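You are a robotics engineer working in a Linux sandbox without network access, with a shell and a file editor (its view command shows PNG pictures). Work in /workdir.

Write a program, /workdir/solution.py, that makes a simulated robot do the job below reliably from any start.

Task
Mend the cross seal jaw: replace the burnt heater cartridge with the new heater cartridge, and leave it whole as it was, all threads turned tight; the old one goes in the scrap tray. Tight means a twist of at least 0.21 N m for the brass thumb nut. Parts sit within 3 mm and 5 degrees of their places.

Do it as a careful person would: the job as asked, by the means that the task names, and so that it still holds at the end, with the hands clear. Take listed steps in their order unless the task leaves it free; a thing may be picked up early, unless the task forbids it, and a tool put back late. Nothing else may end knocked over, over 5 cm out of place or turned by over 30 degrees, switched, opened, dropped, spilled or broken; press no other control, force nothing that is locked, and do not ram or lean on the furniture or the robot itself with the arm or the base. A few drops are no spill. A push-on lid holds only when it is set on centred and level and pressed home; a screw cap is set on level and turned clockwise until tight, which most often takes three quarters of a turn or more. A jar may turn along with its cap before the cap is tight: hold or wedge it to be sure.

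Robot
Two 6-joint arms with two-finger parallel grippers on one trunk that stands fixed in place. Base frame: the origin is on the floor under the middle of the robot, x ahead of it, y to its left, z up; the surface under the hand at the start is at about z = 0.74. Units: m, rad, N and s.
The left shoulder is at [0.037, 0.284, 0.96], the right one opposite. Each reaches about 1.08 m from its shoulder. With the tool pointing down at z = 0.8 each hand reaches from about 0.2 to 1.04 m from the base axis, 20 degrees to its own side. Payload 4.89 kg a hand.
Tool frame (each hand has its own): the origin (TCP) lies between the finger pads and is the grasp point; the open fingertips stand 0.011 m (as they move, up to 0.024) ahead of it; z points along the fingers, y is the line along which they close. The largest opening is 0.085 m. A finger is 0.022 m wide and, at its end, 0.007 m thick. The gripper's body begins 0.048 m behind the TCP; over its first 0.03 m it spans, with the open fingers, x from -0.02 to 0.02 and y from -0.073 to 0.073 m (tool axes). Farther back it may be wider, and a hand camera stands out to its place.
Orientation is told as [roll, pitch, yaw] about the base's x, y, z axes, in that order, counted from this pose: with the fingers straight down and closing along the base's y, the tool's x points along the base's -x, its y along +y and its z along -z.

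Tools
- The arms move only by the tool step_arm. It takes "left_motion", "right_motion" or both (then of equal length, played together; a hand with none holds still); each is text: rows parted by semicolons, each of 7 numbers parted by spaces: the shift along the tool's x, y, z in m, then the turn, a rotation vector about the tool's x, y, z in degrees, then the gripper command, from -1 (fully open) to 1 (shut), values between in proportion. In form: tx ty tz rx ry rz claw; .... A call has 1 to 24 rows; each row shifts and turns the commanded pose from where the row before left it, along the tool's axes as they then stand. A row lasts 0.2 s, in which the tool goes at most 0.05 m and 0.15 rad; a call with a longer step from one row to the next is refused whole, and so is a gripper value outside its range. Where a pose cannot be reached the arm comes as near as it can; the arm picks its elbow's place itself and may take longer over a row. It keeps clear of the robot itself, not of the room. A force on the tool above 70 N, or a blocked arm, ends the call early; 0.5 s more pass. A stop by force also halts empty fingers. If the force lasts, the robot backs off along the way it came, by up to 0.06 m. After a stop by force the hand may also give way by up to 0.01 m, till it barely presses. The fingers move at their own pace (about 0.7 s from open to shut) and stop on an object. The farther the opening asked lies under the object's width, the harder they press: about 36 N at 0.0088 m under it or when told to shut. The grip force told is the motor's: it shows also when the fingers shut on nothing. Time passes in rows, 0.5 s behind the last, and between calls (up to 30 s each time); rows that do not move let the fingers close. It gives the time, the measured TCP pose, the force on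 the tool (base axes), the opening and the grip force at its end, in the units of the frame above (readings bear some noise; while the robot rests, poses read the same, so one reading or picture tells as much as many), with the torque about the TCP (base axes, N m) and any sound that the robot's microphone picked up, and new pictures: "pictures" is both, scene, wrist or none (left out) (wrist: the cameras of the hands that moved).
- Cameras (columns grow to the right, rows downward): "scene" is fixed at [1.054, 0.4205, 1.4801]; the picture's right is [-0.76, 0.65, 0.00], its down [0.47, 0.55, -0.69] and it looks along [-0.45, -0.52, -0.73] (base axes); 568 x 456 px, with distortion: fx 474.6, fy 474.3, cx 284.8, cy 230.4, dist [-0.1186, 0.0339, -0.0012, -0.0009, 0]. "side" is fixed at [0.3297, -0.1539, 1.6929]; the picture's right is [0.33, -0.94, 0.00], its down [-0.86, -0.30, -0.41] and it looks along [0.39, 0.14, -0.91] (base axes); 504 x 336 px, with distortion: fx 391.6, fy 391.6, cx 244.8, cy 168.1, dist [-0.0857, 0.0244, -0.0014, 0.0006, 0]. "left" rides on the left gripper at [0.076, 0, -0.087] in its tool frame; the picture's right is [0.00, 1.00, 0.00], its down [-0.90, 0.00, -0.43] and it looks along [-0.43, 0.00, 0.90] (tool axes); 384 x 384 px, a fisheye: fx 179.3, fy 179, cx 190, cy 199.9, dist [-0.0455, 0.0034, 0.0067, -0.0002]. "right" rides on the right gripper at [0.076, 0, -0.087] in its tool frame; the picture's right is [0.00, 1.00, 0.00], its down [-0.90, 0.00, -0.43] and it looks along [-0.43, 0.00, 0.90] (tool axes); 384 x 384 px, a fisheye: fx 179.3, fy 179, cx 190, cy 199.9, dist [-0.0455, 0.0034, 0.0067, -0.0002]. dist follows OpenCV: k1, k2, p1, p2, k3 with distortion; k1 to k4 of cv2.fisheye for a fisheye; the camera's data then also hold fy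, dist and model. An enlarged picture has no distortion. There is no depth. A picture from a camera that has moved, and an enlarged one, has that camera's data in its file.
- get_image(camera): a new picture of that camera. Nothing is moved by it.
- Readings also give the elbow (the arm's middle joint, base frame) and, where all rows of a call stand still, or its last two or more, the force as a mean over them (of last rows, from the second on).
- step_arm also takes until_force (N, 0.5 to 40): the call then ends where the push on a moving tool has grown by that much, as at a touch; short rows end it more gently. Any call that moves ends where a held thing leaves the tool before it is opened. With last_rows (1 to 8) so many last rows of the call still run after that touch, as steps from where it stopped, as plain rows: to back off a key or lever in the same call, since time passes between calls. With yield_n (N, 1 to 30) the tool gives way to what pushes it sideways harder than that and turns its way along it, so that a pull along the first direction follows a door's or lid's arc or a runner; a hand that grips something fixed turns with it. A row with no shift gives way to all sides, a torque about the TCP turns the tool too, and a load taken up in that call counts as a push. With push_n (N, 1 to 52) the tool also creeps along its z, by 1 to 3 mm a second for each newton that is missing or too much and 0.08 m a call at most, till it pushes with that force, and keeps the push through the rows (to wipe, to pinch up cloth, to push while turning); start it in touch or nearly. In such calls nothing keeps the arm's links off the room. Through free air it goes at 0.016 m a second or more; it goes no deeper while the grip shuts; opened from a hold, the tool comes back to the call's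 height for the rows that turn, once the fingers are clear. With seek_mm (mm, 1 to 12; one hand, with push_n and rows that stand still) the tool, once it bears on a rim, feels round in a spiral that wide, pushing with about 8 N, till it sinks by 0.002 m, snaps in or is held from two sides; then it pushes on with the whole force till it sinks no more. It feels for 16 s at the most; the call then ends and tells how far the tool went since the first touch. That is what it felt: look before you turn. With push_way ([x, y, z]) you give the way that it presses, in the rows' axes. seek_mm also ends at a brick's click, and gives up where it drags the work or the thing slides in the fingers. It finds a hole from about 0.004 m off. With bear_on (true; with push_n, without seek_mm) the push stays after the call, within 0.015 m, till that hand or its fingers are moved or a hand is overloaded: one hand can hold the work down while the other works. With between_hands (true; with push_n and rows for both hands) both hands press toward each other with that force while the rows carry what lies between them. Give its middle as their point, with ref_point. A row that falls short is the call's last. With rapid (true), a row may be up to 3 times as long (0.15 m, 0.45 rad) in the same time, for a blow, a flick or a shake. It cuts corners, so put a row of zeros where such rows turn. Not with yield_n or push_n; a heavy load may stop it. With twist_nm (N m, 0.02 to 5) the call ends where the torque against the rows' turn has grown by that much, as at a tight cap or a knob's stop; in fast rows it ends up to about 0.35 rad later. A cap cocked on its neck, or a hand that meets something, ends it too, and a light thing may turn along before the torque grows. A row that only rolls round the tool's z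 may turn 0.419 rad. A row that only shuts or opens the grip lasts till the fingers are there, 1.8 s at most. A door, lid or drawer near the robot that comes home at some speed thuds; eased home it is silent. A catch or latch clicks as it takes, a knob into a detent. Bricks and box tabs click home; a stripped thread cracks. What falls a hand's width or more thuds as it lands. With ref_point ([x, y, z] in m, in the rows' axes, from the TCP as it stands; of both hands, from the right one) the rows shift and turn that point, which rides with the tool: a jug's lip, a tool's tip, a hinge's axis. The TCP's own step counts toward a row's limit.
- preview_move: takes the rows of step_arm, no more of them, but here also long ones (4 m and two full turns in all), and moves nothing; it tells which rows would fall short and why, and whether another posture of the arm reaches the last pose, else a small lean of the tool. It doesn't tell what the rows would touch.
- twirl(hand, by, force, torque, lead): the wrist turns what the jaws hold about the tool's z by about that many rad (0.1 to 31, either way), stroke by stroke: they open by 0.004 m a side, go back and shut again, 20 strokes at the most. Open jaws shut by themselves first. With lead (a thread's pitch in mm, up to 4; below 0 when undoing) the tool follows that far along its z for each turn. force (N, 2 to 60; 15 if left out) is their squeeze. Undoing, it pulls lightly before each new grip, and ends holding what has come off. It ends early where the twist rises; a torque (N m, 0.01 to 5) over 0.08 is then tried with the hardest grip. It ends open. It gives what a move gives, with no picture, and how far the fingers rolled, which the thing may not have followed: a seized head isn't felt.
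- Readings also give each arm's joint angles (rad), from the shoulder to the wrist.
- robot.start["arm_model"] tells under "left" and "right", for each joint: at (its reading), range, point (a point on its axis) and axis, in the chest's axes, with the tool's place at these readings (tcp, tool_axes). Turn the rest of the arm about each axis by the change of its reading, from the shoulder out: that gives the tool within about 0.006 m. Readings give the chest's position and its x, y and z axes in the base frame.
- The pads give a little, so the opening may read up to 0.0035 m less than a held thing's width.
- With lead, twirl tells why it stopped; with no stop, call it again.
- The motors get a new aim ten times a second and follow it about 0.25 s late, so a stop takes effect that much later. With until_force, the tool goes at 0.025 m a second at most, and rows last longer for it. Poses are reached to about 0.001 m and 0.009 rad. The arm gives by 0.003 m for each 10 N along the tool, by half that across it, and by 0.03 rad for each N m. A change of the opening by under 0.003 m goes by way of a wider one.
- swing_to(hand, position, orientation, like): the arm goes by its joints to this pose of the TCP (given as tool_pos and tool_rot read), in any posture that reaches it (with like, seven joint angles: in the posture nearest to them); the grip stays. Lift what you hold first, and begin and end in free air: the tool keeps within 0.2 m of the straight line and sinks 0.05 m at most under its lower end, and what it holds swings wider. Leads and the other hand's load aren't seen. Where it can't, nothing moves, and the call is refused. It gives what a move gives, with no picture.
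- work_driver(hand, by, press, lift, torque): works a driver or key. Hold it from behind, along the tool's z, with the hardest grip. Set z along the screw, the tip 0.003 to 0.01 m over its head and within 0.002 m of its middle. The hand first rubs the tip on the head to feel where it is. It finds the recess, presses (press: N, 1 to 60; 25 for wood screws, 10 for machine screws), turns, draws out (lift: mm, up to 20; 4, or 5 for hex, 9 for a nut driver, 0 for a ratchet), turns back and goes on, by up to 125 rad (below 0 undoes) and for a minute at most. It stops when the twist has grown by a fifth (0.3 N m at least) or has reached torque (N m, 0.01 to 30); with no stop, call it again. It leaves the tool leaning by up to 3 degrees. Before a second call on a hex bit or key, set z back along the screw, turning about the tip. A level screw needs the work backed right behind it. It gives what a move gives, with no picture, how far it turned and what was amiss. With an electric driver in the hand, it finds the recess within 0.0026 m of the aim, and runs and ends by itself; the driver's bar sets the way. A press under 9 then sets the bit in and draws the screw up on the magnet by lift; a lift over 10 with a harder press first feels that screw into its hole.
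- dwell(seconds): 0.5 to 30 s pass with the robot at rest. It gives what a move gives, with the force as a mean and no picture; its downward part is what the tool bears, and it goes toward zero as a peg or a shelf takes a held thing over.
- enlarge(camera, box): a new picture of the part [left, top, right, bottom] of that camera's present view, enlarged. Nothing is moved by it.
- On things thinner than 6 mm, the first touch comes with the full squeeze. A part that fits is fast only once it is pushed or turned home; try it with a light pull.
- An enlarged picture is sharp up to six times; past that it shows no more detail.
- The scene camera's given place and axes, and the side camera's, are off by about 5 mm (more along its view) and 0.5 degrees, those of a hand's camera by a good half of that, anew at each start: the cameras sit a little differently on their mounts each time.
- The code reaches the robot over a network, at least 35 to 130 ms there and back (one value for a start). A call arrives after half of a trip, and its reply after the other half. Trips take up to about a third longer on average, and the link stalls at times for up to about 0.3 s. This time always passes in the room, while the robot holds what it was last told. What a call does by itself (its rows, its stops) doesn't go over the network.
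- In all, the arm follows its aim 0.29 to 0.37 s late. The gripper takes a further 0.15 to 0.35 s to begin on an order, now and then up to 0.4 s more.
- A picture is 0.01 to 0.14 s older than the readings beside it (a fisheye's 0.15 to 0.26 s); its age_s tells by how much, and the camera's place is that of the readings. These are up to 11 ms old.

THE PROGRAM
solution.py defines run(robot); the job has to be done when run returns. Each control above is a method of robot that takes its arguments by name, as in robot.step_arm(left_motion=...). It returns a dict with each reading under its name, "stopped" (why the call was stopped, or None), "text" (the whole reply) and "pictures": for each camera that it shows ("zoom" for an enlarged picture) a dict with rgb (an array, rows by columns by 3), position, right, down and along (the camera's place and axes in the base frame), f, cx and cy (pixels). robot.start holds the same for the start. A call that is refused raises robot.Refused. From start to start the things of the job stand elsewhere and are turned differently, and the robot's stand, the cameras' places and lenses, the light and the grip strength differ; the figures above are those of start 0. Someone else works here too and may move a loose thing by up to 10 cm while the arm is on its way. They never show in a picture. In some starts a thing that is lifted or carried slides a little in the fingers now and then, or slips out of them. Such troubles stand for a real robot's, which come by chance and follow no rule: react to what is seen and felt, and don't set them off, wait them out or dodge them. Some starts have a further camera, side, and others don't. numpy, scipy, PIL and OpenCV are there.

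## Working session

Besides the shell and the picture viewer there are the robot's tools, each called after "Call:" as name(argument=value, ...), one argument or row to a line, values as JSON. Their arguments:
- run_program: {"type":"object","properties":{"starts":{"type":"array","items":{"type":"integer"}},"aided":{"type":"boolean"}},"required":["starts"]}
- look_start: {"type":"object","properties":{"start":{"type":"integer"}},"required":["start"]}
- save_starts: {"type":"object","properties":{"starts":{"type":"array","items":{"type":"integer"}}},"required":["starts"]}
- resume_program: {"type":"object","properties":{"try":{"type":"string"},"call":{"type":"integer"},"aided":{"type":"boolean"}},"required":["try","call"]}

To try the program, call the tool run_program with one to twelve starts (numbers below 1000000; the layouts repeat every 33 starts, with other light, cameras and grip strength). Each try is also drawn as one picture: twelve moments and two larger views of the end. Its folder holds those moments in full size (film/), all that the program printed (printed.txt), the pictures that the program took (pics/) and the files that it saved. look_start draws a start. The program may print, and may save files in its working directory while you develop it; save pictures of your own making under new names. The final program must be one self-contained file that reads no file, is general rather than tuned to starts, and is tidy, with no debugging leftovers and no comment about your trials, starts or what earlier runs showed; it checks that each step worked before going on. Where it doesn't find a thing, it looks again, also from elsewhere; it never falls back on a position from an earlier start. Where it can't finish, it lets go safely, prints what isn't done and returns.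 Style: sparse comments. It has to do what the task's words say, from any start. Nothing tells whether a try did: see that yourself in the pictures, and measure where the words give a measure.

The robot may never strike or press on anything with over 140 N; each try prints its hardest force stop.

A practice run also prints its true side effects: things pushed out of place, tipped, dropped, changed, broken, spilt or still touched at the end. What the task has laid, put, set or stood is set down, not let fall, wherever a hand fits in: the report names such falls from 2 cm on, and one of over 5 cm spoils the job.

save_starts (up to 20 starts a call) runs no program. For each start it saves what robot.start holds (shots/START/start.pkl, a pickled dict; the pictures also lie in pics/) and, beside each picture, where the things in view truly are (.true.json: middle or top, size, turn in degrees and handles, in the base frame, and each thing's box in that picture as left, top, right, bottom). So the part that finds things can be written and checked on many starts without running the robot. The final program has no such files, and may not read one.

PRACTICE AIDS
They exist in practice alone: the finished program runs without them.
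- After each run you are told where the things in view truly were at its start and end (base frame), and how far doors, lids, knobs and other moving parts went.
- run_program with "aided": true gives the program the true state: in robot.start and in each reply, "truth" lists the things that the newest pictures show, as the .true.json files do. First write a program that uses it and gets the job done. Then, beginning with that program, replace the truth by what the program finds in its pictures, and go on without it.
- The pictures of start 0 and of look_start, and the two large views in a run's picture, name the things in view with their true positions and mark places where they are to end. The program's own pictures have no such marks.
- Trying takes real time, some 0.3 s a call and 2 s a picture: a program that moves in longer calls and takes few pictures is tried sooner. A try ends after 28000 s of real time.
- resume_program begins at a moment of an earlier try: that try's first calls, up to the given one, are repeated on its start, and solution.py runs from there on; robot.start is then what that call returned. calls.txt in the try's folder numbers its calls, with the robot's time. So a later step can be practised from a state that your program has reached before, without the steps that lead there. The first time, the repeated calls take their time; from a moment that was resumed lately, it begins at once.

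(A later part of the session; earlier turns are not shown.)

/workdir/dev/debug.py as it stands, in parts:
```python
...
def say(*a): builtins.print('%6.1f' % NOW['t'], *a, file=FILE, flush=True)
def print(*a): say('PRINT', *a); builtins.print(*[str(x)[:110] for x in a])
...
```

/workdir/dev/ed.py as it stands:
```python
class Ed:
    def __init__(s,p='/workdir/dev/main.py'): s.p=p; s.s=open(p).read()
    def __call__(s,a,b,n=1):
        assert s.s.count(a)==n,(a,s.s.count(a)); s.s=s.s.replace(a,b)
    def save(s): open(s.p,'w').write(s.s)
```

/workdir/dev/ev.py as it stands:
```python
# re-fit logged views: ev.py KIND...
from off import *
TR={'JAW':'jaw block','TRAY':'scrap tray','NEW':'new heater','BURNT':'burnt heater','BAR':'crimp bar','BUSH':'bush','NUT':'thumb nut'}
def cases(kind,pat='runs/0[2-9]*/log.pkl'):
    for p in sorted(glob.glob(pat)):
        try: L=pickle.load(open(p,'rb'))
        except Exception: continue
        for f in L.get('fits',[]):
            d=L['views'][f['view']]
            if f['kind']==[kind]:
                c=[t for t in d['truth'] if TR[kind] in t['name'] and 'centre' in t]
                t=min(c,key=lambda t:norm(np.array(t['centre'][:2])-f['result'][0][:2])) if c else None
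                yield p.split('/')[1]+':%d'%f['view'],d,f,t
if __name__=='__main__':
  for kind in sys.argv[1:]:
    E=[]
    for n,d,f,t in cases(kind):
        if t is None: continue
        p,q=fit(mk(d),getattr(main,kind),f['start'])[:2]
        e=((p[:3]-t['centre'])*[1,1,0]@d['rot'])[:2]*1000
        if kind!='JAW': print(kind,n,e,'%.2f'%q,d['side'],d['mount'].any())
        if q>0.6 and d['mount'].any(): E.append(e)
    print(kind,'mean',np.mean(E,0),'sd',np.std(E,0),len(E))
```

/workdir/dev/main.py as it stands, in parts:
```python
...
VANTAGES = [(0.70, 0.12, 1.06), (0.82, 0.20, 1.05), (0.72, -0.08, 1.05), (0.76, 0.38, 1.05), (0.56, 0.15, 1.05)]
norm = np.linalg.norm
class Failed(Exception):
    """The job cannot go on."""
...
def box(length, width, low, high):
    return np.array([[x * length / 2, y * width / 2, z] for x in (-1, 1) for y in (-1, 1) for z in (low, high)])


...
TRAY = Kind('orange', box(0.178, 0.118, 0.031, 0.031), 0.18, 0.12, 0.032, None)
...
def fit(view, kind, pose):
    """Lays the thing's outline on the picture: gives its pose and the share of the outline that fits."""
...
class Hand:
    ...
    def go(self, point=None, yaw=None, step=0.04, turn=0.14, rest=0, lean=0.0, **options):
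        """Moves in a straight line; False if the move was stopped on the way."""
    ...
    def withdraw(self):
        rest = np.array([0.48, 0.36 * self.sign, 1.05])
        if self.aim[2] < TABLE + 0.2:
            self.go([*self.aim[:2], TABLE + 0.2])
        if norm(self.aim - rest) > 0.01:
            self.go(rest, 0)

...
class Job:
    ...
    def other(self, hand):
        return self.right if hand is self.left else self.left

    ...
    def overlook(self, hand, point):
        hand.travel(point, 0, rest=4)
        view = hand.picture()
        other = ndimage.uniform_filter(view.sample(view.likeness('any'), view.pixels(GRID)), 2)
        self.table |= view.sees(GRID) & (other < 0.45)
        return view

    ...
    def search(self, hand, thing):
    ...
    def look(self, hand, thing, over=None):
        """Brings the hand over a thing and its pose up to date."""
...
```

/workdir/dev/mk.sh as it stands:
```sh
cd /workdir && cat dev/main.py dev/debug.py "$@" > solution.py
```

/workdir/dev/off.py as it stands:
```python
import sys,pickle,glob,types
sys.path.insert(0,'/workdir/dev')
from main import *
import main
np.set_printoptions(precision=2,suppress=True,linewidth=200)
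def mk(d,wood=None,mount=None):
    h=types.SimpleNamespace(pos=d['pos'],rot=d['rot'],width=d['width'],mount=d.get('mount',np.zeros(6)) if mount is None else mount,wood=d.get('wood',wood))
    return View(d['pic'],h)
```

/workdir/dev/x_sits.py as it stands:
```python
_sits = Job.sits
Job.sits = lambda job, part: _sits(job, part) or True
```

View /workdir/view/a.png

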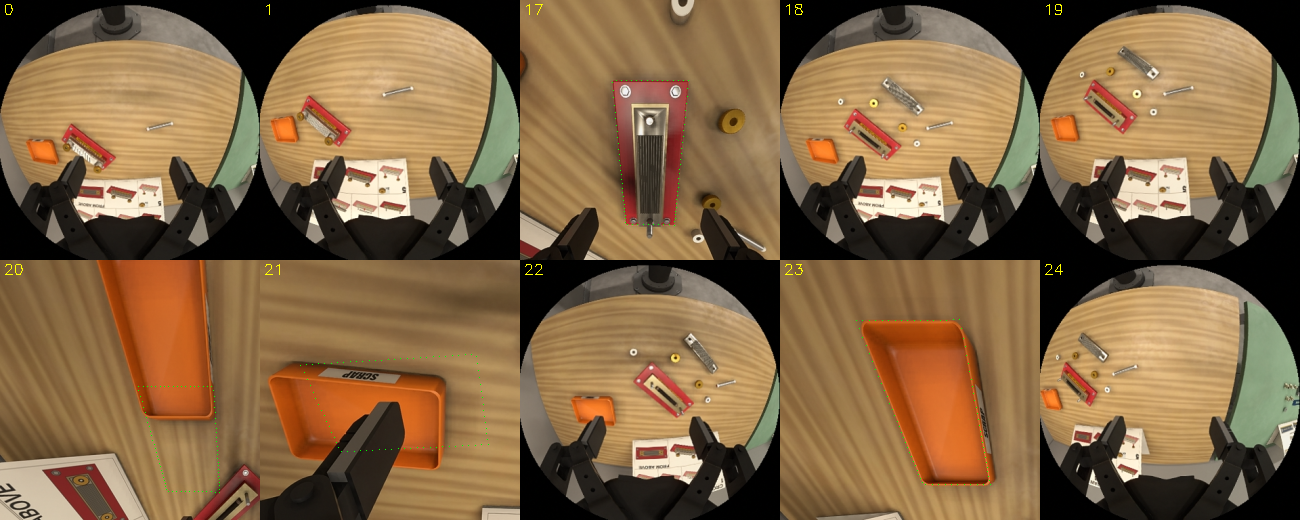

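```bash
cd /workdir && cat > dev/t9.py <<'E'
from ev import *
C=[c for c in cases('TRAY') if c[3] and norm(c[2]['start'][:2]-np.array(c[3]['centre'][:2]))<0.012]
for name,body in [('top',TRAY.body),('full',box(0.178,0.118,0.003,0.031)),('half',box(0.178,0.118,0.012,0.031)),('tap',np.vstack([box(0.178,0.118,0.031,0.031),box(0.17,0.11,0.003,0.003)]))]:
    main.TRAY=main.TRAY._replace(body=body); out=[]
    for n,d,f,t in C:
        p,q=fit(mk(d),main.TRAY,f['start']); out.append('%.2f/%.1f'%(q,norm(p[:2]-t['centre'][:2])*1000))
    print(name,out)
E
python dev/t9.py
```

```text
top ['0.89/1.3', '0.89/1.5', '0.89/1.9', '0.89/2.1', '0.91/1.2', '0.58/1.4']
full ['0.89/1.3', '0.89/1.5', '0.89/1.9', '0.89/2.1', '0.91/1.2', '0.61/1.5']
half ['0.89/1.3', '0.89/1.5', '0.89/1.9', '0.89/2.1', '0.91/1.2', '0.61/0.9']
tap ['0.89/1.3', '0.89/1.5', '0.89/1.9', '0.89/2.1', '0.91/1.2', '0.63/1.3']
```

```bash
cd /workdir/dev && python - <<'E'
from ed import Ed
rep=Ed()
rep("box(0.178, 0.118, 0.031, 0.031)","box(0.178, 0.118, 0.003, 0.031)")
rep("        if quality > 0.6:\n            return pose","        if quality > 0.55:\n            return pose")
rep('''    def survey(self):
        self.right.withdraw()
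        for place in VANTAGES[:2]:
            view = self.overlook(self.left, place)
            for thing in (self.jaw, self.tray, self.new):
''','''    def find_tray(self):
        for hand in (self.right, self.left):
            self.other(hand).withdraw()
            self.tray.pose = self.search(hand, self.tray)
            if self.tray.pose is not None:
                return
        raise Failed('the scrap tray was not found')

    def survey(self):
        self.right.withdraw()
        for place in VANTAGES[:2]:
            view = self.overlook(self.left, place)
            for thing in (self.jaw, self.new):
''')
rep('''        if self.tray.pose is None:
            self.look(self.left, self.tray)
        hand = self.left if''','''        hand = self.left if''')
rep("""        yield 'find the jaw and""","""        yield 'find the scrap tray', self.find_tray
        yield 'find the jaw and""")
rep.save()
E
cd /workdir && cat >> dev/debug.py <<'E'
_let_go = Hand.let_go
def let_go(hand):
    if not hand.held and 0.037 < hand.width < 0.042: say(' end of drag F', hand.force, (hand.pos - hand.aim) * 1000)
    _let_go(hand)
Hand.let_go = let_go
_bear = Hand.bear
def bear(hand, depth=0.002):
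    if not hand.held and 0.037 < hand.width < 0.042: say(' drag F', hand.force, (hand.pos - hand.aim) * 1000)
    _bear(hand, depth)
Hand.bear = bear
E
sh dev/mk.sh dev/x_sits.py
```

```text
(no output)
```

Call:
run_program(
  starts=[35],
  aided=true,
)

```text
start 35: the program ran to its end; ended at 908 s after 529 calls; force stops 0; side effects: none; picture: runs/025_start35/film.png
truly, at the start (base frame, m): spare jaw block middle [0.871, -0.044, 0.78], turned -131.0 degrees; new heater cartridge middle [0.775, 0.228, 0.746], turned 105.0 degrees; ribbed crimp bar middle [0.871, -0.044, 0.784], turned -131.0 degrees; ceramic bush middle [0.916, 0.007, 0.798], turned -131.0 degrees; ceramic bush middle [0.826, -0.095, 0.798], turned -131.0 degrees; brass thumb nut middle [0.916, 0.007, 0.814], turned -131.0 degrees; brass thumb nut middle [0.826, -0.095, 0.814], turned -131.0 degrees; scrap tray top [0.895, -0.3, 0.744], turned -90.0 degrees; scrap tray middle [0.895, -0.3, 0.756], turned -90.0 degrees
truly, at the end (base frame, m): spare jaw block middle [0.866, -0.042, 0.78], turned -131.0 degrees; new heater cartridge middle [0.866, -0.042, 0.778], turned -131.0 degrees; ribbed crimp bar middle [0.866, -0.042, 0.784], turned -131.0 degrees; ceramic bush middle [0.912, 0.009, 0.798], turned -131.0 degrees; ceramic bush middle [0.821, -0.092, 0.798], turned -132.0 degrees; brass thumb nut middle [0.911, 0.009, 0.814], turned 57.0 degrees; brass thumb nut middle [0.821, -0.093, 0.814], turned 56.0 degrees; burnt heater cartridge middle [0.895, -0.301, 0.75], turned -90.0 degrees; scrap tray top [0.895, -0.3, 0.744], turned -90.0 degrees
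Done: the new cartridge is in, both nuts are tight, the burnt one is in the scrap tray.
```

```bash
cd /workdir && cut -c1-150 runs/025_start35/log.txt | grep -v -E "MOVED (cer|bra)" | awk '$1<100 || $1>365'
```

```text
   0.0 == find_tray
   8.7  see v1 scrap tray (0.865 -0.269 0) q 0.35 moved 3.5 err [29.7 30.9] 89.8 tilt 0 REJECTED
  17.9  see v3 scrap tray (0.895 -0.302 89) q 0.94 moved 4.3 err [ 2.3 -0.4] -0.2 tilt 0 
  17.9 == survey
  37.7  see v6 jaw (0.869 -0.047 48) q 0.99 moved 0.6 err [ 3.  -0.6] -0.7 tilt 0 
  59.7 mount [-2.9  1.2  8.5] [ 4.2  0.6 -4.7] q 0.95
  63.2  see v14 new cartridge (0.776 0.227 -74) q 0.85 moved 3.2 err [-0.9  1.2] 0.1 tilt 0 
  63.2 == take_off thumb nut
  76.9  see v15 jaw (0.870 -0.044 48) q 0.99 moved 0.4 err [0.6 0.2] -0.6 tilt 0 
  91.7  drag F [14.6 -9.9  0.8] [ 5.8 -4.9  0.7]
  93.0  end of drag F [ 14.1 -10.7  -2.2] [ 5.4 -4.7  0. ]
  96.0  dragged [-55.8  39.3] [-50.   34.7]
 374.7  lifted crimp bar w 0.0341 off [ 0.5 -0.  26.1] in hand [ 0.3 -0.1 17.7] tilt 0
 384.4  down True (0.675 0.095)
 384.4 == scrap
 386.9  see v21 jaw (0.821 -0.009 48) q 0.99 moved 0.4 err [0.4 0.1] -0.1 tilt 0 
 400.0  lifted burnt cartridge w 0.0126 off [ 1.3  0.  28.4] in hand [ 1.  -0.3 21.6] tilt 4
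 410.5  down True (0.615 -0.095)
 422.6  see v22 burnt cartridge (0.615 -0.095 68) q 0.99 moved 0.3 err [0.4 0.6] -0.3 tilt 0 
 434.8  shut right [614.2 -95.2 766.1] 0.0125 [ 0.2 -0.1  0. ]
 436.5  lifted burnt cartridge w 0.0125 off [-0.4 -0.  26.1] in hand [-0.6  0.2 19.4] tilt 1
 439.8  see v23 scrap tray (0.895 -0.302 89) q 0.88 moved 0.1 err [ 2.3 -0.2] -0.3 tilt 0 
 448.9  down True (0.895 -0.302)
 450.8  see v24 scrap tray (0.895 -0.302 89) q 0.94 moved 0.2 err [ 2.4 -0.4] -0.2 tilt 0 
 450.8 == put_on new cartridge
 462.6  see v25 new cartridge (0.776 0.227 -74) q 0.93 moved 0.2 err [-1.   0.9] 0.4 tilt 0 
 473.5  shut left [776.5 227.3 766.6] 0.0122 [-0.3  0.1  0.2]
 475.2  lifted new cartridge w 0.0122 off [ 0.1 -0.  26.6] in hand [ 1.7  0.4 20.4] tilt 1
 480.2  see v26 jaw (0.821 -0.009 48) q 1.00 moved 0.2 err [0.3 0. ] -0.1 tilt 0 
 488.5  sink True dz 0.4 F [-0.7  0.2  3.7] in hand [ 1.5 -0.3 20.3] tilt 2
 501.1  tap 0.7844 +0.4 F [ 0.6 -0.6 -1. ]
 509.6  tap 0.7843 +0.3 F [ 0.2 -0.3  0.3]
 509.6 == put_on crimp bar
 512.1  see v27 crimp bar (0.676 0.096 48) q 0.97 moved 0.5 err [-0.8 -0.4] -0.2 tilt 0 
 523.6  shut left [675.4  96.9 766.6] 0.0341 [ 0.2 -0.1  0.3]
 525.3  lifted crimp bar w 0.0341 off [ 0.2 -0.  26.6] in hand [ 0.4 -0.2 17.5] tilt 0
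 527.8  see v28 jaw (0.821 -0.009 48) q 0.98 moved 0.3 err [ 0.1 -0.1] -0.1 tilt 0 
 535.5  sink True dz -0.3 F [-0.1  0.5 -1.1] in hand [ 0.3  0.3 18.3] tilt 0
 547.8  tap 0.7928 -0.2 F [ 0.3  0.1 -0.3]
 547.8 == put_on ceramic bush
 550.1  see v29 ceramic bush (0.686 -0.005 48) q 0.74 moved 0.7 err [ 0.1 -0.2] 0.0 tilt 0 
 562.2  shut left [686.   -6.4 767.6] 0.0222 [-0.1  0.2  0.1]
 563.9  lifted ceramic bush w 0.0222 off [-0.9  0.  27.6] in hand [-1.2 -0.1 19.7] tilt 0
 566.0  see v30 jaw (0.821 -0.009 48) q 0.99 moved 0.6 err [-0.2  0.4] -0.1 tilt 0 
 578.1  sink True dz -0.3 F [-0.2 -0.2  5.4] in hand [-0.3 -0.  19.3] tilt 0
 582.0 == put_on ceramic bush
 584.3  see v31 ceramic bush (0.735 0.055 48) q 0.82 moved 0.7 err [-0.1  0.5] 0.0 tilt 0 
 595.4  shut left [734.1  56.7 766.6] 0.0218 [ 0.1 -0.2 -0.1]
 597.1  lifted ceramic bush w 0.0218 off [ 0.6 -0.  26.6] in hand [ 0.8  0.4 18.2] tilt 0
 599.4  see v32 jaw (0.821 -0.010 48) q 0.95 moved 1.5 err [ 0.9 -0.6] -0.2 tilt 0 
 611.5  sink True dz -0.2 F [-2.9  3.2  1.9] in hand [ 0.2  0.4 18.4] tilt 0
 615.2 == put_on thumb nut
 617.9  see v33 thumb nut (0.691 -0.121 68) q 1.00 moved 0.5 err [-0.2 -0. ] 0.0 tilt 0 
 629.8  shut left [ 690.9 -122.   765.8] 0.0297 [-0.1 -0.  -0. ]
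 631.5  lifted thumb nut w 0.0297 off [-1.   0.  25.8] in hand [-1.2  0.1 17.1] tilt 0
 633.6  see v34 jaw (0.821 -0.009 48) q 0.99 moved 1.4 err [-0.3 -0. ] -0.2 tilt 0 
 641.5  sink True dz -0.7 F [-2.8 -0.6  4. ] in hand [-0.6 -0.4 17.3] tilt 0
 647.8  fast True
 729.9  tight z 0.8292
 741.8  tap 0.8229 -0.1 F [ 0.4 -0.7 -0.7]
 741.8 == put_on thumb nut
 744.3  see v35 thumb nut (0.788 0.113 68) q 1.00 moved 0.7 err [0.3 0.5] 0.0 tilt 0 
 756.9  shut left [788.  113.5 767.1] 0.0291 [-0.1  0.2  0.2]
 758.6  lifted thumb nut w 0.0291 off [ 0.5 -0.  27.1] in hand [ 0.4 -0.3 18.8] tilt 0
 760.7  see v36 jaw (0.821 -0.010 48) q 0.94 moved 1.1 err [ 0.7 -0.5] -0.2 tilt 0 
 771.4  sink True dz -0.9 F [-0.1  3.6  4. ] in hand [ 0.7 -0.6 18.4] tilt 0
 777.7  fast True
 858.7  tight z 0.8311
 870.4  tap 0.8228 -0.2 F [ 0.5  0.2 -0.1]
 870.4 == put_back
 882.3  see v37 jaw (0.820 -0.010 48) q 1.00 moved 0.6 err [0.9 0.1] -0.4 tilt 0 
 901.5  dragged [ 50.  -34.7] [-3.9  2.6]
 901.5 PRINT Done: the new cartridge is in, both nuts are tight, the burnt one is in the scrap tray.
```

```bash
cd /workdir/dev && python - <<'E'
from ed import Ed
rep=Ed()
rep('''        self.dragged += (hand.pos - start)[:2]
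        hand.bear(0)
''','''        self.dragged += (hand.pos - start)[:2]
        hand.go(hand.pos, rest=2)
''')
rep.save()
E
cd /workdir && sh dev/mk.sh
```

```text
(no output)
```

Call:
run_program(
  starts=[991,993,994,997,999,1002,1003,1005,1006,1009,1011,1014],
  aided=true,
)

```text
start 991: the program ran to its end; ended at 875 s after 493 calls; force stops 0; side effects: none; picture: runs/026_start991/film.png
truly, at the start (base frame, m): spare jaw block middle [0.878, 0.053, 0.78], turned -88.0 degrees; new heater cartridge middle [0.841, 0.251, 0.746], turned 32.0 degrees; ribbed crimp bar middle [0.878, 0.053, 0.784], turned -88.0 degrees; ceramic bush middle [0.875, 0.121, 0.798], turned -88.0 degrees; ceramic bush middle [0.881, -0.015, 0.798], turned -88.0 degrees; brass thumb nut middle [0.875, 0.121, 0.814], turned -88.0 degrees; brass thumb nut middle [0.881, -0.015, 0.814], turned -88.0 degrees; scrap tray top [0.945, -0.25, 0.744], turned -90.0 degrees
truly, at the end (base frame, m): spare jaw block middle [0.873, 0.056, 0.78], turned -87.0 degrees; new heater cartridge middle [0.873, 0.055, 0.779], turned 93.0 degrees; ribbed crimp bar middle [0.874, 0.056, 0.784], turned -87.0 degrees; ceramic bush middle [0.871, 0.124, 0.798], turned -88.0 degrees; ceramic bush middle [0.877, -0.011, 0.798], turned -87.0 degrees; brass thumb nut middle [0.87, 0.124, 0.814], turned 102.0 degrees; brass thumb nut middle [0.876, -0.012, 0.814], turned 103.0 degrees; burnt heater cartridge middle [0.949, -0.248, 0.75], turned 90.0 degrees; scrap tray top [0.945, -0.25, 0.744], turned -90.0 degrees
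Done: the new cartridge is in, both nuts are tight, the burnt one is in the scrap tray.

start 993: the program ran to its end; ended at 836 s after 491 calls; force stops 0; side effects: none; picture: runs/026_start993/film.png
truly, at the start (base frame, m): spare jaw block middle [0.673, 0.019, 0.78], turned -133.0 degrees; new heater cartridge middle [0.582, 0.231, 0.746], turned -167.0 degrees; ribbed crimp bar middle [0.673, 0.019, 0.784], turned -133.0 degrees; ceramic bush middle [0.719, 0.069, 0.798], turned -133.0 degrees; ceramic bush middle [0.627, -0.031, 0.798], turned -133.0 degrees; brass thumb nut middle [0.719, 0.069, 0.814], turned -133.0 degrees; brass thumb nut middle [0.627, -0.031, 0.814], turned -133.0 degrees; scrap tray top [0.795, -0.25, 0.744], turned -90.0 degrees; scrap tray middle [0.795, -0.25, 0.756], turned -90.0 degrees
truly, at the end (base frame, m): spare jaw block middle [0.673, 0.019, 0.78], turned -133.0 degrees; new heater cartridge middle [0.672, 0.019, 0.779], turned -133.0 degrees; ribbed crimp bar middle [0.672, 0.019, 0.784], turned -133.0 degrees; ceramic bush middle [0.718, 0.069, 0.798], turned -132.0 degrees; ceramic bush middle [0.627, -0.031, 0.798], turned -133.0 degrees; brass thumb nut middle [0.719, 0.069, 0.814], turned 49.0 degrees; brass thumb nut middle [0.627, -0.031, 0.814], turned 56.0 degrees; burnt heater cartridge middle [0.793, -0.253, 0.751], turned -91.0 degrees; scrap tray top [0.793, -0.25, 0.744], turned -90.0 degrees; scrap tray middle [0.793, -0.25, 0.756], turned -90.0 degrees
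the fingers missed the new cartridge; trying again
Done: the new cartridge is in, both nuts are tight, the burnt one is in the scrap tray.

start 994: the program ran to its end; ended at 1375 s after 791 calls; force stops 0; side effects: none; picture: runs/026_start994/film.png
truly, at the start (base frame, m): spare jaw block middle [0.904, 0.22, 0.78], turned -113.0 degrees; new heater cartridge middle [0.82, 0.045, 0.746], turned 173.0 degrees; ribbed crimp bar middle [0.904, 0.22, 0.784], turned -113.0 degrees; ceramic bush middle [0.931, 0.282, 0.798], turned -113.0 degrees; ceramic bush middle [0.877, 0.157, 0.798], turned -113.0 degrees; brass thumb nut middle [0.931, 0.282, 0.814], turned -113.0 degrees; brass thumb nut middle [0.877, 0.157, 0.814], turned -113.0 degrees; scrap tray top [0.858, -0.152, 0.744], turned -39.0 degrees; scrap tray middle [0.858, -0.152, 0.756], turned -39.0 degrees
truly, at the end (base frame, m): spare jaw block middle [0.903, 0.22, 0.78], turned -113.0 degrees; new heater cartridge middle [0.904, 0.22, 0.779], turned -113.0 degrees; ribbed crimp bar middle [0.903, 0.219, 0.784], turned -113.0 degrees; ceramic bush middle [0.931, 0.282, 0.798], turned -113.0 degrees; ceramic bush middle [0.876, 0.157, 0.798], turned -113.0 degrees; brass thumb nut middle [0.93, 0.282, 0.814], turned 66.0 degrees; brass thumb nut middle [0.877, 0.157, 0.814], turned 65.0 degrees; burnt heater cartridge middle [0.859, -0.151, 0.75], turned -39.0 degrees; scrap tray top [0.858, -0.152, 0.744], turned -39.0 degrees
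the burnt cartridge slipped out of the fingers; trying again
the thumb nut did not go into its place; trying again
Done: the new cartridge is in, both nuts are tight, the burnt one is in the scrap tray.

start 997: the program ran to its end; ended at 910 s after 518 calls; force stops 0; side effects: none; picture: runs/026_start997/film.png
truly, at the start (base frame, m): spare jaw block middle [0.876, 0.131, 0.78], turned -84.0 degrees; new heater cartridge middle [0.74, 0.071, 0.746], turned 77.0 degrees; ribbed crimp bar middle [0.876, 0.131, 0.784], turned -84.0 degrees; ceramic bush middle [0.868, 0.199, 0.798], turned -84.0 degrees; ceramic bush middle [0.884, 0.064, 0.798], turned -84.0 degrees; brass thumb nut middle [0.868, 0.199, 0.814], turned -84.0 degrees; brass thumb nut middle [0.884, 0.064, 0.814], turned -84.0 degrees; scrap tray top [0.845, -0.2, 0.744], turned -90.0 degrees; scrap tray middle [0.845, -0.2, 0.756], turned -90.0 degrees
truly, at the end (base frame, m): spare jaw block middle [0.876, 0.131, 0.78], turned -83.0 degrees; new heater cartridge middle [0.875, 0.131, 0.778], turned -83.0 degrees; ribbed crimp bar middle [0.877, 0.131, 0.784], turned -83.0 degrees; ceramic bush middle [0.868, 0.199, 0.798], turned -83.0 degrees; ceramic bush middle [0.883, 0.063, 0.798], turned -83.0 degrees; brass thumb nut middle [0.868, 0.199, 0.814], turned 165.0 degrees; brass thumb nut middle [0.884, 0.064, 0.814], turned 106.0 degrees; burnt heater cartridge middle [0.846, -0.201, 0.751], turned 89.0 degrees; scrap tray top [0.84, -0.2, 0.744], turned -90.0 degrees
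the thumb nut slipped out of the fingers; trying again
Done: the new cartridge is in, both nuts are tight, the burnt one is in the scrap tray.

start 999: the program ran to its end; ended at 644 s after 374 calls; force stops 0; side effects: none; picture: runs/026_start999/film.png
truly, at the start (base frame, m): spare jaw block middle [0.808, 0.164, 0.78], turned -76.0 degrees; new heater cartridge middle [0.87, 0.401, 0.746], turned -29.0 degrees; ribbed crimp bar middle [0.808, 0.164, 0.784], turned -76.0 degrees; ceramic bush middle [0.791, 0.23, 0.798], turned -76.0 degrees; ceramic bush middle [0.824, 0.098, 0.798], turned -76.0 degrees; brass thumb nut middle [0.791, 0.23, 0.814], turned -76.0 degrees; brass thumb nut middle [0.824, 0.098, 0.814], turned -76.0 degrees; scrap tray top [0.845, -0.2, 0.744], turned -90.0 degrees; scrap tray middle [0.845, -0.2, 0.756], turned -90.0 degrees
truly, at the end (base frame, m): spare jaw block middle [0.807, 0.164, 0.78], turned -77.0 degrees; new heater cartridge middle [0.87, 0.401, 0.746], turned -29.0 degrees; ribbed crimp bar middle [0.626, 0.159, 0.748], turned -77.0 degrees; ceramic bush middle [0.686, 0.22, 0.748], turned -78.0 degrees; ceramic bush middle [0.765, -0.009, 0.748], turned -77.0 degrees; brass thumb nut middle [0.769, 0.329, 0.748], turned 34.0 degrees; brass thumb nut middle [0.72, 0.074, 0.748], turned 46.0 degrees; burnt heater cartridge middle [0.827, -0.202, 0.751], turned 90.0 degrees; scrap tray top [0.845, -0.2, 0.744], turned -90.0 degrees
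the fingers missed the thumb nut; trying again
the crimp bar slipped out of the fingers; trying again
the crimp bar slipped out of the fingers; trying again
the burnt cartridge slipped out of the fingers; trying again
the way of the right hand was blocked; trying again
the way of the right hand was blocked; trying again
the way of the right hand was blocked; trying again
the way of the right hand was blocked; trying again
the way of the right hand was blocked; trying again
the way of the right hand was blocked; trying again
the way of the right hand was blocked; trying again
the way of the right hand was blocked; trying again
the way of the right hand was blocked; trying again
the way of the right hand was blocked; trying again
Stopped: it went wrong again and again. Not done: fit the new cartridge; fit the crimp bar; fit the ceramic bu

start 1002: the program ran to its end; ended at 842 s after 503 calls; force stops 0; side effects: none; picture: runs/026_start1002/film.png
truly, at the start (base frame, m): spare jaw block middle [0.603, 0.077, 0.78], turned -65.0 degrees; new heater cartridge middle [0.846, 0.16, 0.746], turned 127.0 degrees; ribbed crimp bar middle [0.603, 0.077, 0.784], turned -65.0 degrees; ceramic bush middle [0.574, 0.138, 0.798], turned -65.0 degrees; ceramic bush middle [0.632, 0.015, 0.798], turned -65.0 degrees; brass thumb nut middle [0.574, 0.138, 0.814], turned -65.0 degrees; brass thumb nut middle [0.632, 0.015, 0.814], turned -65.0 degrees; scrap tray top [0.825, -0.02, 0.744], turned 133.0 degrees
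truly, at the end (base frame, m): spare jaw block middle [0.603, 0.077, 0.78], turned -65.0 degrees; new heater cartridge middle [0.602, 0.077, 0.779], turned 115.0 degrees; ribbed crimp bar middle [0.602, 0.076, 0.784], turned -65.0 degrees; ceramic bush middle [0.574, 0.138, 0.798], turned -65.0 degrees; ceramic bush middle [0.631, 0.015, 0.798], turned -64.0 degrees; brass thumb nut middle [0.574, 0.138, 0.814], turned 122.0 degrees; brass thumb nut middle [0.631, 0.015, 0.814], turned 118.0 degrees; burnt heater cartridge middle [0.821, -0.022, 0.75], turned -47.0 degrees; scrap tray top [0.825, -0.02, 0.744], turned 133.0 degrees
Done: the new cartridge is in, both nuts are tight, the burnt one is in the scrap tray.

start 1003: the program ran to its end; ended at 862 s after 487 calls; force stops 0; side effects: none; picture: runs/026_start1003/film.png
truly, at the start (base frame, m): spare jaw block middle [0.743, -0.024, 0.78], turned -56.0 degrees; new heater cartridge middle [0.865, 0.228, 0.746], turned -69.0 degrees; ribbed crimp bar middle [0.743, -0.024, 0.784], turned -56.0 degrees; ceramic bush middle [0.705, 0.033, 0.798], turned -56.0 degrees; ceramic bush middle [0.781, -0.08, 0.798], turned -56.0 degrees; brass thumb nut middle [0.705, 0.033, 0.814], turned -56.0 degrees; brass thumb nut middle [0.781, -0.08, 0.814], turned -56.0 degrees; scrap tray top [0.845, -0.25, 0.744], turned -90.0 degrees; scrap tray middle [0.845, -0.25, 0.756], turned -90.0 degrees
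truly, at the end (base frame, m): spare jaw block middle [0.743, -0.024, 0.78], turned -56.0 degrees; new heater cartridge middle [0.742, -0.023, 0.779], turned -56.0 degrees; ribbed crimp bar middle [0.742, -0.023, 0.784], turned -56.0 degrees; ceramic bush middle [0.704, 0.032, 0.798], turned -56.0 degrees; ceramic bush middle [0.78, -0.08, 0.798], turned -56.0 degrees; brass thumb nut middle [0.705, 0.032, 0.814], turned 134.0 degrees; brass thumb nut middle [0.781, -0.08, 0.814], turned 129.0 degrees; burnt heater cartridge middle [0.844, -0.254, 0.75], turned 91.0 degrees; scrap tray top [0.845, -0.25, 0.744], turned -90.0 degrees
Done: the new cartridge is in, both nuts are tight, the burnt one is in the scrap tray.

start 1005: the program ran to its end; ended at 824 s after 470 calls; force stops 0; side effects: none; picture: runs/026_start1005/film.png
truly, at the start (base frame, m): spare jaw block middle [0.823, 0.143, 0.78], turned -90.0 degrees; new heater cartridge middle [0.937, 0.217, 0.746], turned -101.0 degrees; ribbed crimp bar middle [0.823, 0.143, 0.784], turned -90.0 degrees; ceramic bush middle [0.823, 0.211, 0.798], turned -90.0 degrees; ceramic bush middle [0.823, 0.075, 0.798], turned -90.0 degrees; brass thumb nut middle [0.823, 0.211, 0.814], turned -90.0 degrees; brass thumb nut middle [0.823, 0.075, 0.814], turned -90.0 degrees; scrap tray top [0.895, -0.2, 0.744], turned -90.0 degrees
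truly, at the end (base frame, m): spare jaw block middle [0.823, 0.143, 0.78], turned -90.0 degrees; new heater cartridge middle [0.824, 0.142, 0.779], turned -90.0 degrees; ribbed crimp bar middle [0.824, 0.144, 0.784], turned -90.0 degrees; ceramic bush middle [0.824, 0.211, 0.798], turned -90.0 degrees; ceramic bush middle [0.824, 0.075, 0.798], turned -90.0 degrees; brass thumb nut middle [0.823, 0.211, 0.814], turned 90.0 degrees; brass thumb nut middle [0.823, 0.075, 0.814], turned 97.0 degrees; burnt heater cartridge middle [0.898, -0.202, 0.751], turned -90.0 degrees; scrap tray top [0.893, -0.2, 0.744], turned -90.0 degrees
Done: the new cartridge is in, both nuts are tight, the burnt one is in the scrap tray.

start 1006: the program ran to its end; ended at 954 s after 525 calls; force stops 0; side effects: none; picture: runs/026_start1006/film.png
truly, at the start (base frame, m): spare jaw block middle [0.723, 0.235, 0.78], turned -65.0 degrees; new heater cartridge middle [0.903, 0.134, 0.746], turned 128.0 degrees; ribbed crimp bar middle [0.723, 0.235, 0.784], turned -65.0 degrees; ceramic bush middle [0.694, 0.296, 0.798], turned -65.0 degrees; ceramic bush middle [0.752, 0.173, 0.798], turned -65.0 degrees; brass thumb nut middle [0.694, 0.296, 0.814], turned -65.0 degrees; brass thumb nut middle [0.752, 0.173, 0.814], turned -65.0 degrees; scrap tray top [0.945, -0.2, 0.744], turned -90.0 degrees; scrap tray middle [0.945, -0.2, 0.756], turned -90.0 degrees
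truly, at the end (base frame, m): spare jaw block middle [0.723, 0.235, 0.78], turned -65.0 degrees; new heater cartridge middle [0.723, 0.236, 0.779], turned 115.0 degrees; ribbed crimp bar middle [0.723, 0.235, 0.784], turned -65.0 degrees; ceramic bush middle [0.694, 0.297, 0.798], turned -127.0 degrees; ceramic bush middle [0.751, 0.173, 0.798], turned -65.0 degrees; brass thumb nut middle [0.694, 0.296, 0.814], turned 124.0 degrees; brass thumb nut middle [0.752, 0.173, 0.814], turned 116.0 degrees; burnt heater cartridge middle [0.946, -0.201, 0.75], turned 90.0 degrees; scrap tray top [0.945, -0.2, 0.744], turned -90.0 degrees
the fingers missed the ceramic bush; trying again
Done: the new cartridge is in, both nuts are tight, the burnt one is in the scrap tray.

start 1009: the program ran to its end; ended at 852 s after 513 calls; force stops 0; side effects: none; picture: runs/026_start1009/film.png
truly, at the start (base frame, m): spare jaw block middle [0.795, 0.112, 0.78], turned -46.0 degrees; new heater cartridge middle [0.795, 0.34, 0.746], turned 102.0 degrees; ribbed crimp bar middle [0.795, 0.112, 0.784], turned -46.0 degrees; ceramic bush middle [0.747, 0.161, 0.798], turned -46.0 degrees; ceramic bush middle [0.842, 0.063, 0.798], turned -46.0 degrees; brass thumb nut middle [0.747, 0.161, 0.814], turned -46.0 degrees; brass thumb nut middle [0.842, 0.063, 0.814], turned -46.0 degrees; scrap tray top [0.895, -0.2, 0.744], turned -90.0 degrees; scrap tray middle [0.895, -0.2, 0.756], turned -90.0 degrees
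truly, at the end (base frame, m): spare jaw block middle [0.793, 0.111, 0.78], turned -46.0 degrees; new heater cartridge middle [0.793, 0.112, 0.779], turned 134.0 degrees; ribbed crimp bar middle [0.793, 0.111, 0.784], turned -46.0 degrees; ceramic bush middle [0.745, 0.16, 0.798], turned -45.0 degrees; ceramic bush middle [0.841, 0.062, 0.798], turned -42.0 degrees; brass thumb nut middle [0.746, 0.16, 0.814], turned 142.0 degrees; brass thumb nut middle [0.841, 0.063, 0.814], turned 138.0 degrees; burnt heater cartridge middle [0.894, -0.202, 0.75], turned 90.0 degrees; scrap tray top [0.895, -0.2, 0.744], turned -90.0 degrees
Done: the new cartridge is in, both nuts are tight, the burnt one is in the scrap tray.

start 1011: the program ran to its end; ended at 547 s after 376 calls; force stops 0; side effects: none; picture: runs/026_start1011/film.png
truly, at the start (base frame, m): spare jaw block middle [0.664, 0.045, 0.78], turned -51.0 degrees; new heater cartridge middle [0.911, 0.105, 0.746], turned 137.0 degrees; ribbed crimp bar middle [0.664, 0.045, 0.784], turned -51.0 degrees; ceramic bush middle [0.621, 0.098, 0.798], turned -51.0 degrees; ceramic bush middle [0.707, -0.007, 0.798], turned -51.0 degrees; brass thumb nut middle [0.621, 0.098, 0.814], turned -51.0 degrees; brass thumb nut middle [0.707, -0.007, 0.814], turned -51.0 degrees; scrap tray top [0.845, -0.2, 0.744], turned -90.0 degrees; scrap tray middle [0.845, -0.2, 0.756], turned -90.0 degrees
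truly, at the end (base frame, m): spare jaw block middle [0.664, 0.046, 0.78], turned -51.0 degrees; new heater cartridge middle [0.943, 0.166, 0.747], turned 172.0 degrees; ribbed crimp bar middle [0.695, 0.175, 0.748], turned -51.0 degrees; ceramic bush middle [0.545, 0.025, 0.748], turned -53.0 degrees; ceramic bush middle [0.781, 0.07, 0.748], turned -51.0 degrees; brass thumb nut middle [0.56, 0.18, 0.748], turned 73.0 degrees; brass thumb nut middle [0.631, -0.08, 0.748], turned 82.0 degrees; burnt heater cartridge middle [0.847, -0.203, 0.75], turned 90.0 degrees; scrap tray top [0.845, -0.2, 0.744], turned -90.0 degrees
the fingers missed the new cartridge; trying again
the new cartridge could not be taken; trying again
the new cartridge could not be taken; trying again
the new cartridge could not be taken; trying again
the new cartridge could not be taken; trying again
the new cartridge could not be taken; trying again
the new cartridge could not be taken; trying again
the new cartridge could not be taken; trying again
the new cartridge could not be taken; trying again
the new cartridge could not be taken; trying again
Stopped: it went wrong again and again. Not done: fit the new cartridge; fit the crimp bar; fit the ceramic bu

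start 1014: the program ran to its end; ended at 688 s after 436 calls; force stops 0; side effects: none; picture: runs/026_start1014/film.png
truly, at the start (base frame, m): spare jaw block middle [0.86, 0.137, 0.78], turned -12.0 degrees; new heater cartridge middle [0.644, 0.33, 0.746], turned 110.0 degrees; ribbed crimp bar middle [0.86, 0.137, 0.784], turned -12.0 degrees; ceramic bush middle [0.793, 0.151, 0.798], turned -12.0 degrees; ceramic bush middle [0.926, 0.123, 0.798], turned -12.0 degrees; brass thumb nut middle [0.793, 0.151, 0.814], turned -12.0 degrees; brass thumb nut middle [0.926, 0.123, 0.814], turned -12.0 degrees; scrap tray top [0.845, -0.2, 0.744], turned -90.0 degrees; scrap tray middle [0.845, -0.2, 0.756], turned -90.0 degrees
truly, at the end (base frame, m): spare jaw block middle [0.823, 0.147, 0.78], turned -13.0 degrees; new heater cartridge middle [0.823, 0.146, 0.779], turned 167.0 degrees; ribbed crimp bar middle [0.823, 0.147, 0.784], turned -13.0 degrees; ceramic bush middle [0.756, 0.162, 0.798], turned -15.0 degrees; ceramic bush middle [0.889, 0.133, 0.798], turned -10.0 degrees; brass thumb nut middle [0.757, 0.162, 0.821], turned -25.0 degrees; brass thumb nut middle [0.869, 0.246, 0.748], turned 108.0 degrees; burnt heater cartridge middle [0.839, -0.199, 0.75], turned 90.0 degrees; scrap tray top [0.839, -0.2, 0.744], turned -90.0 degrees
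the thumb nut did not take the thread; trying again
the thumb nut slipped out of the fingers
Stopped: the thumb nut was not found. Not done: fit the thumb nut; fit the thumb nut; put the jaw back where i
```

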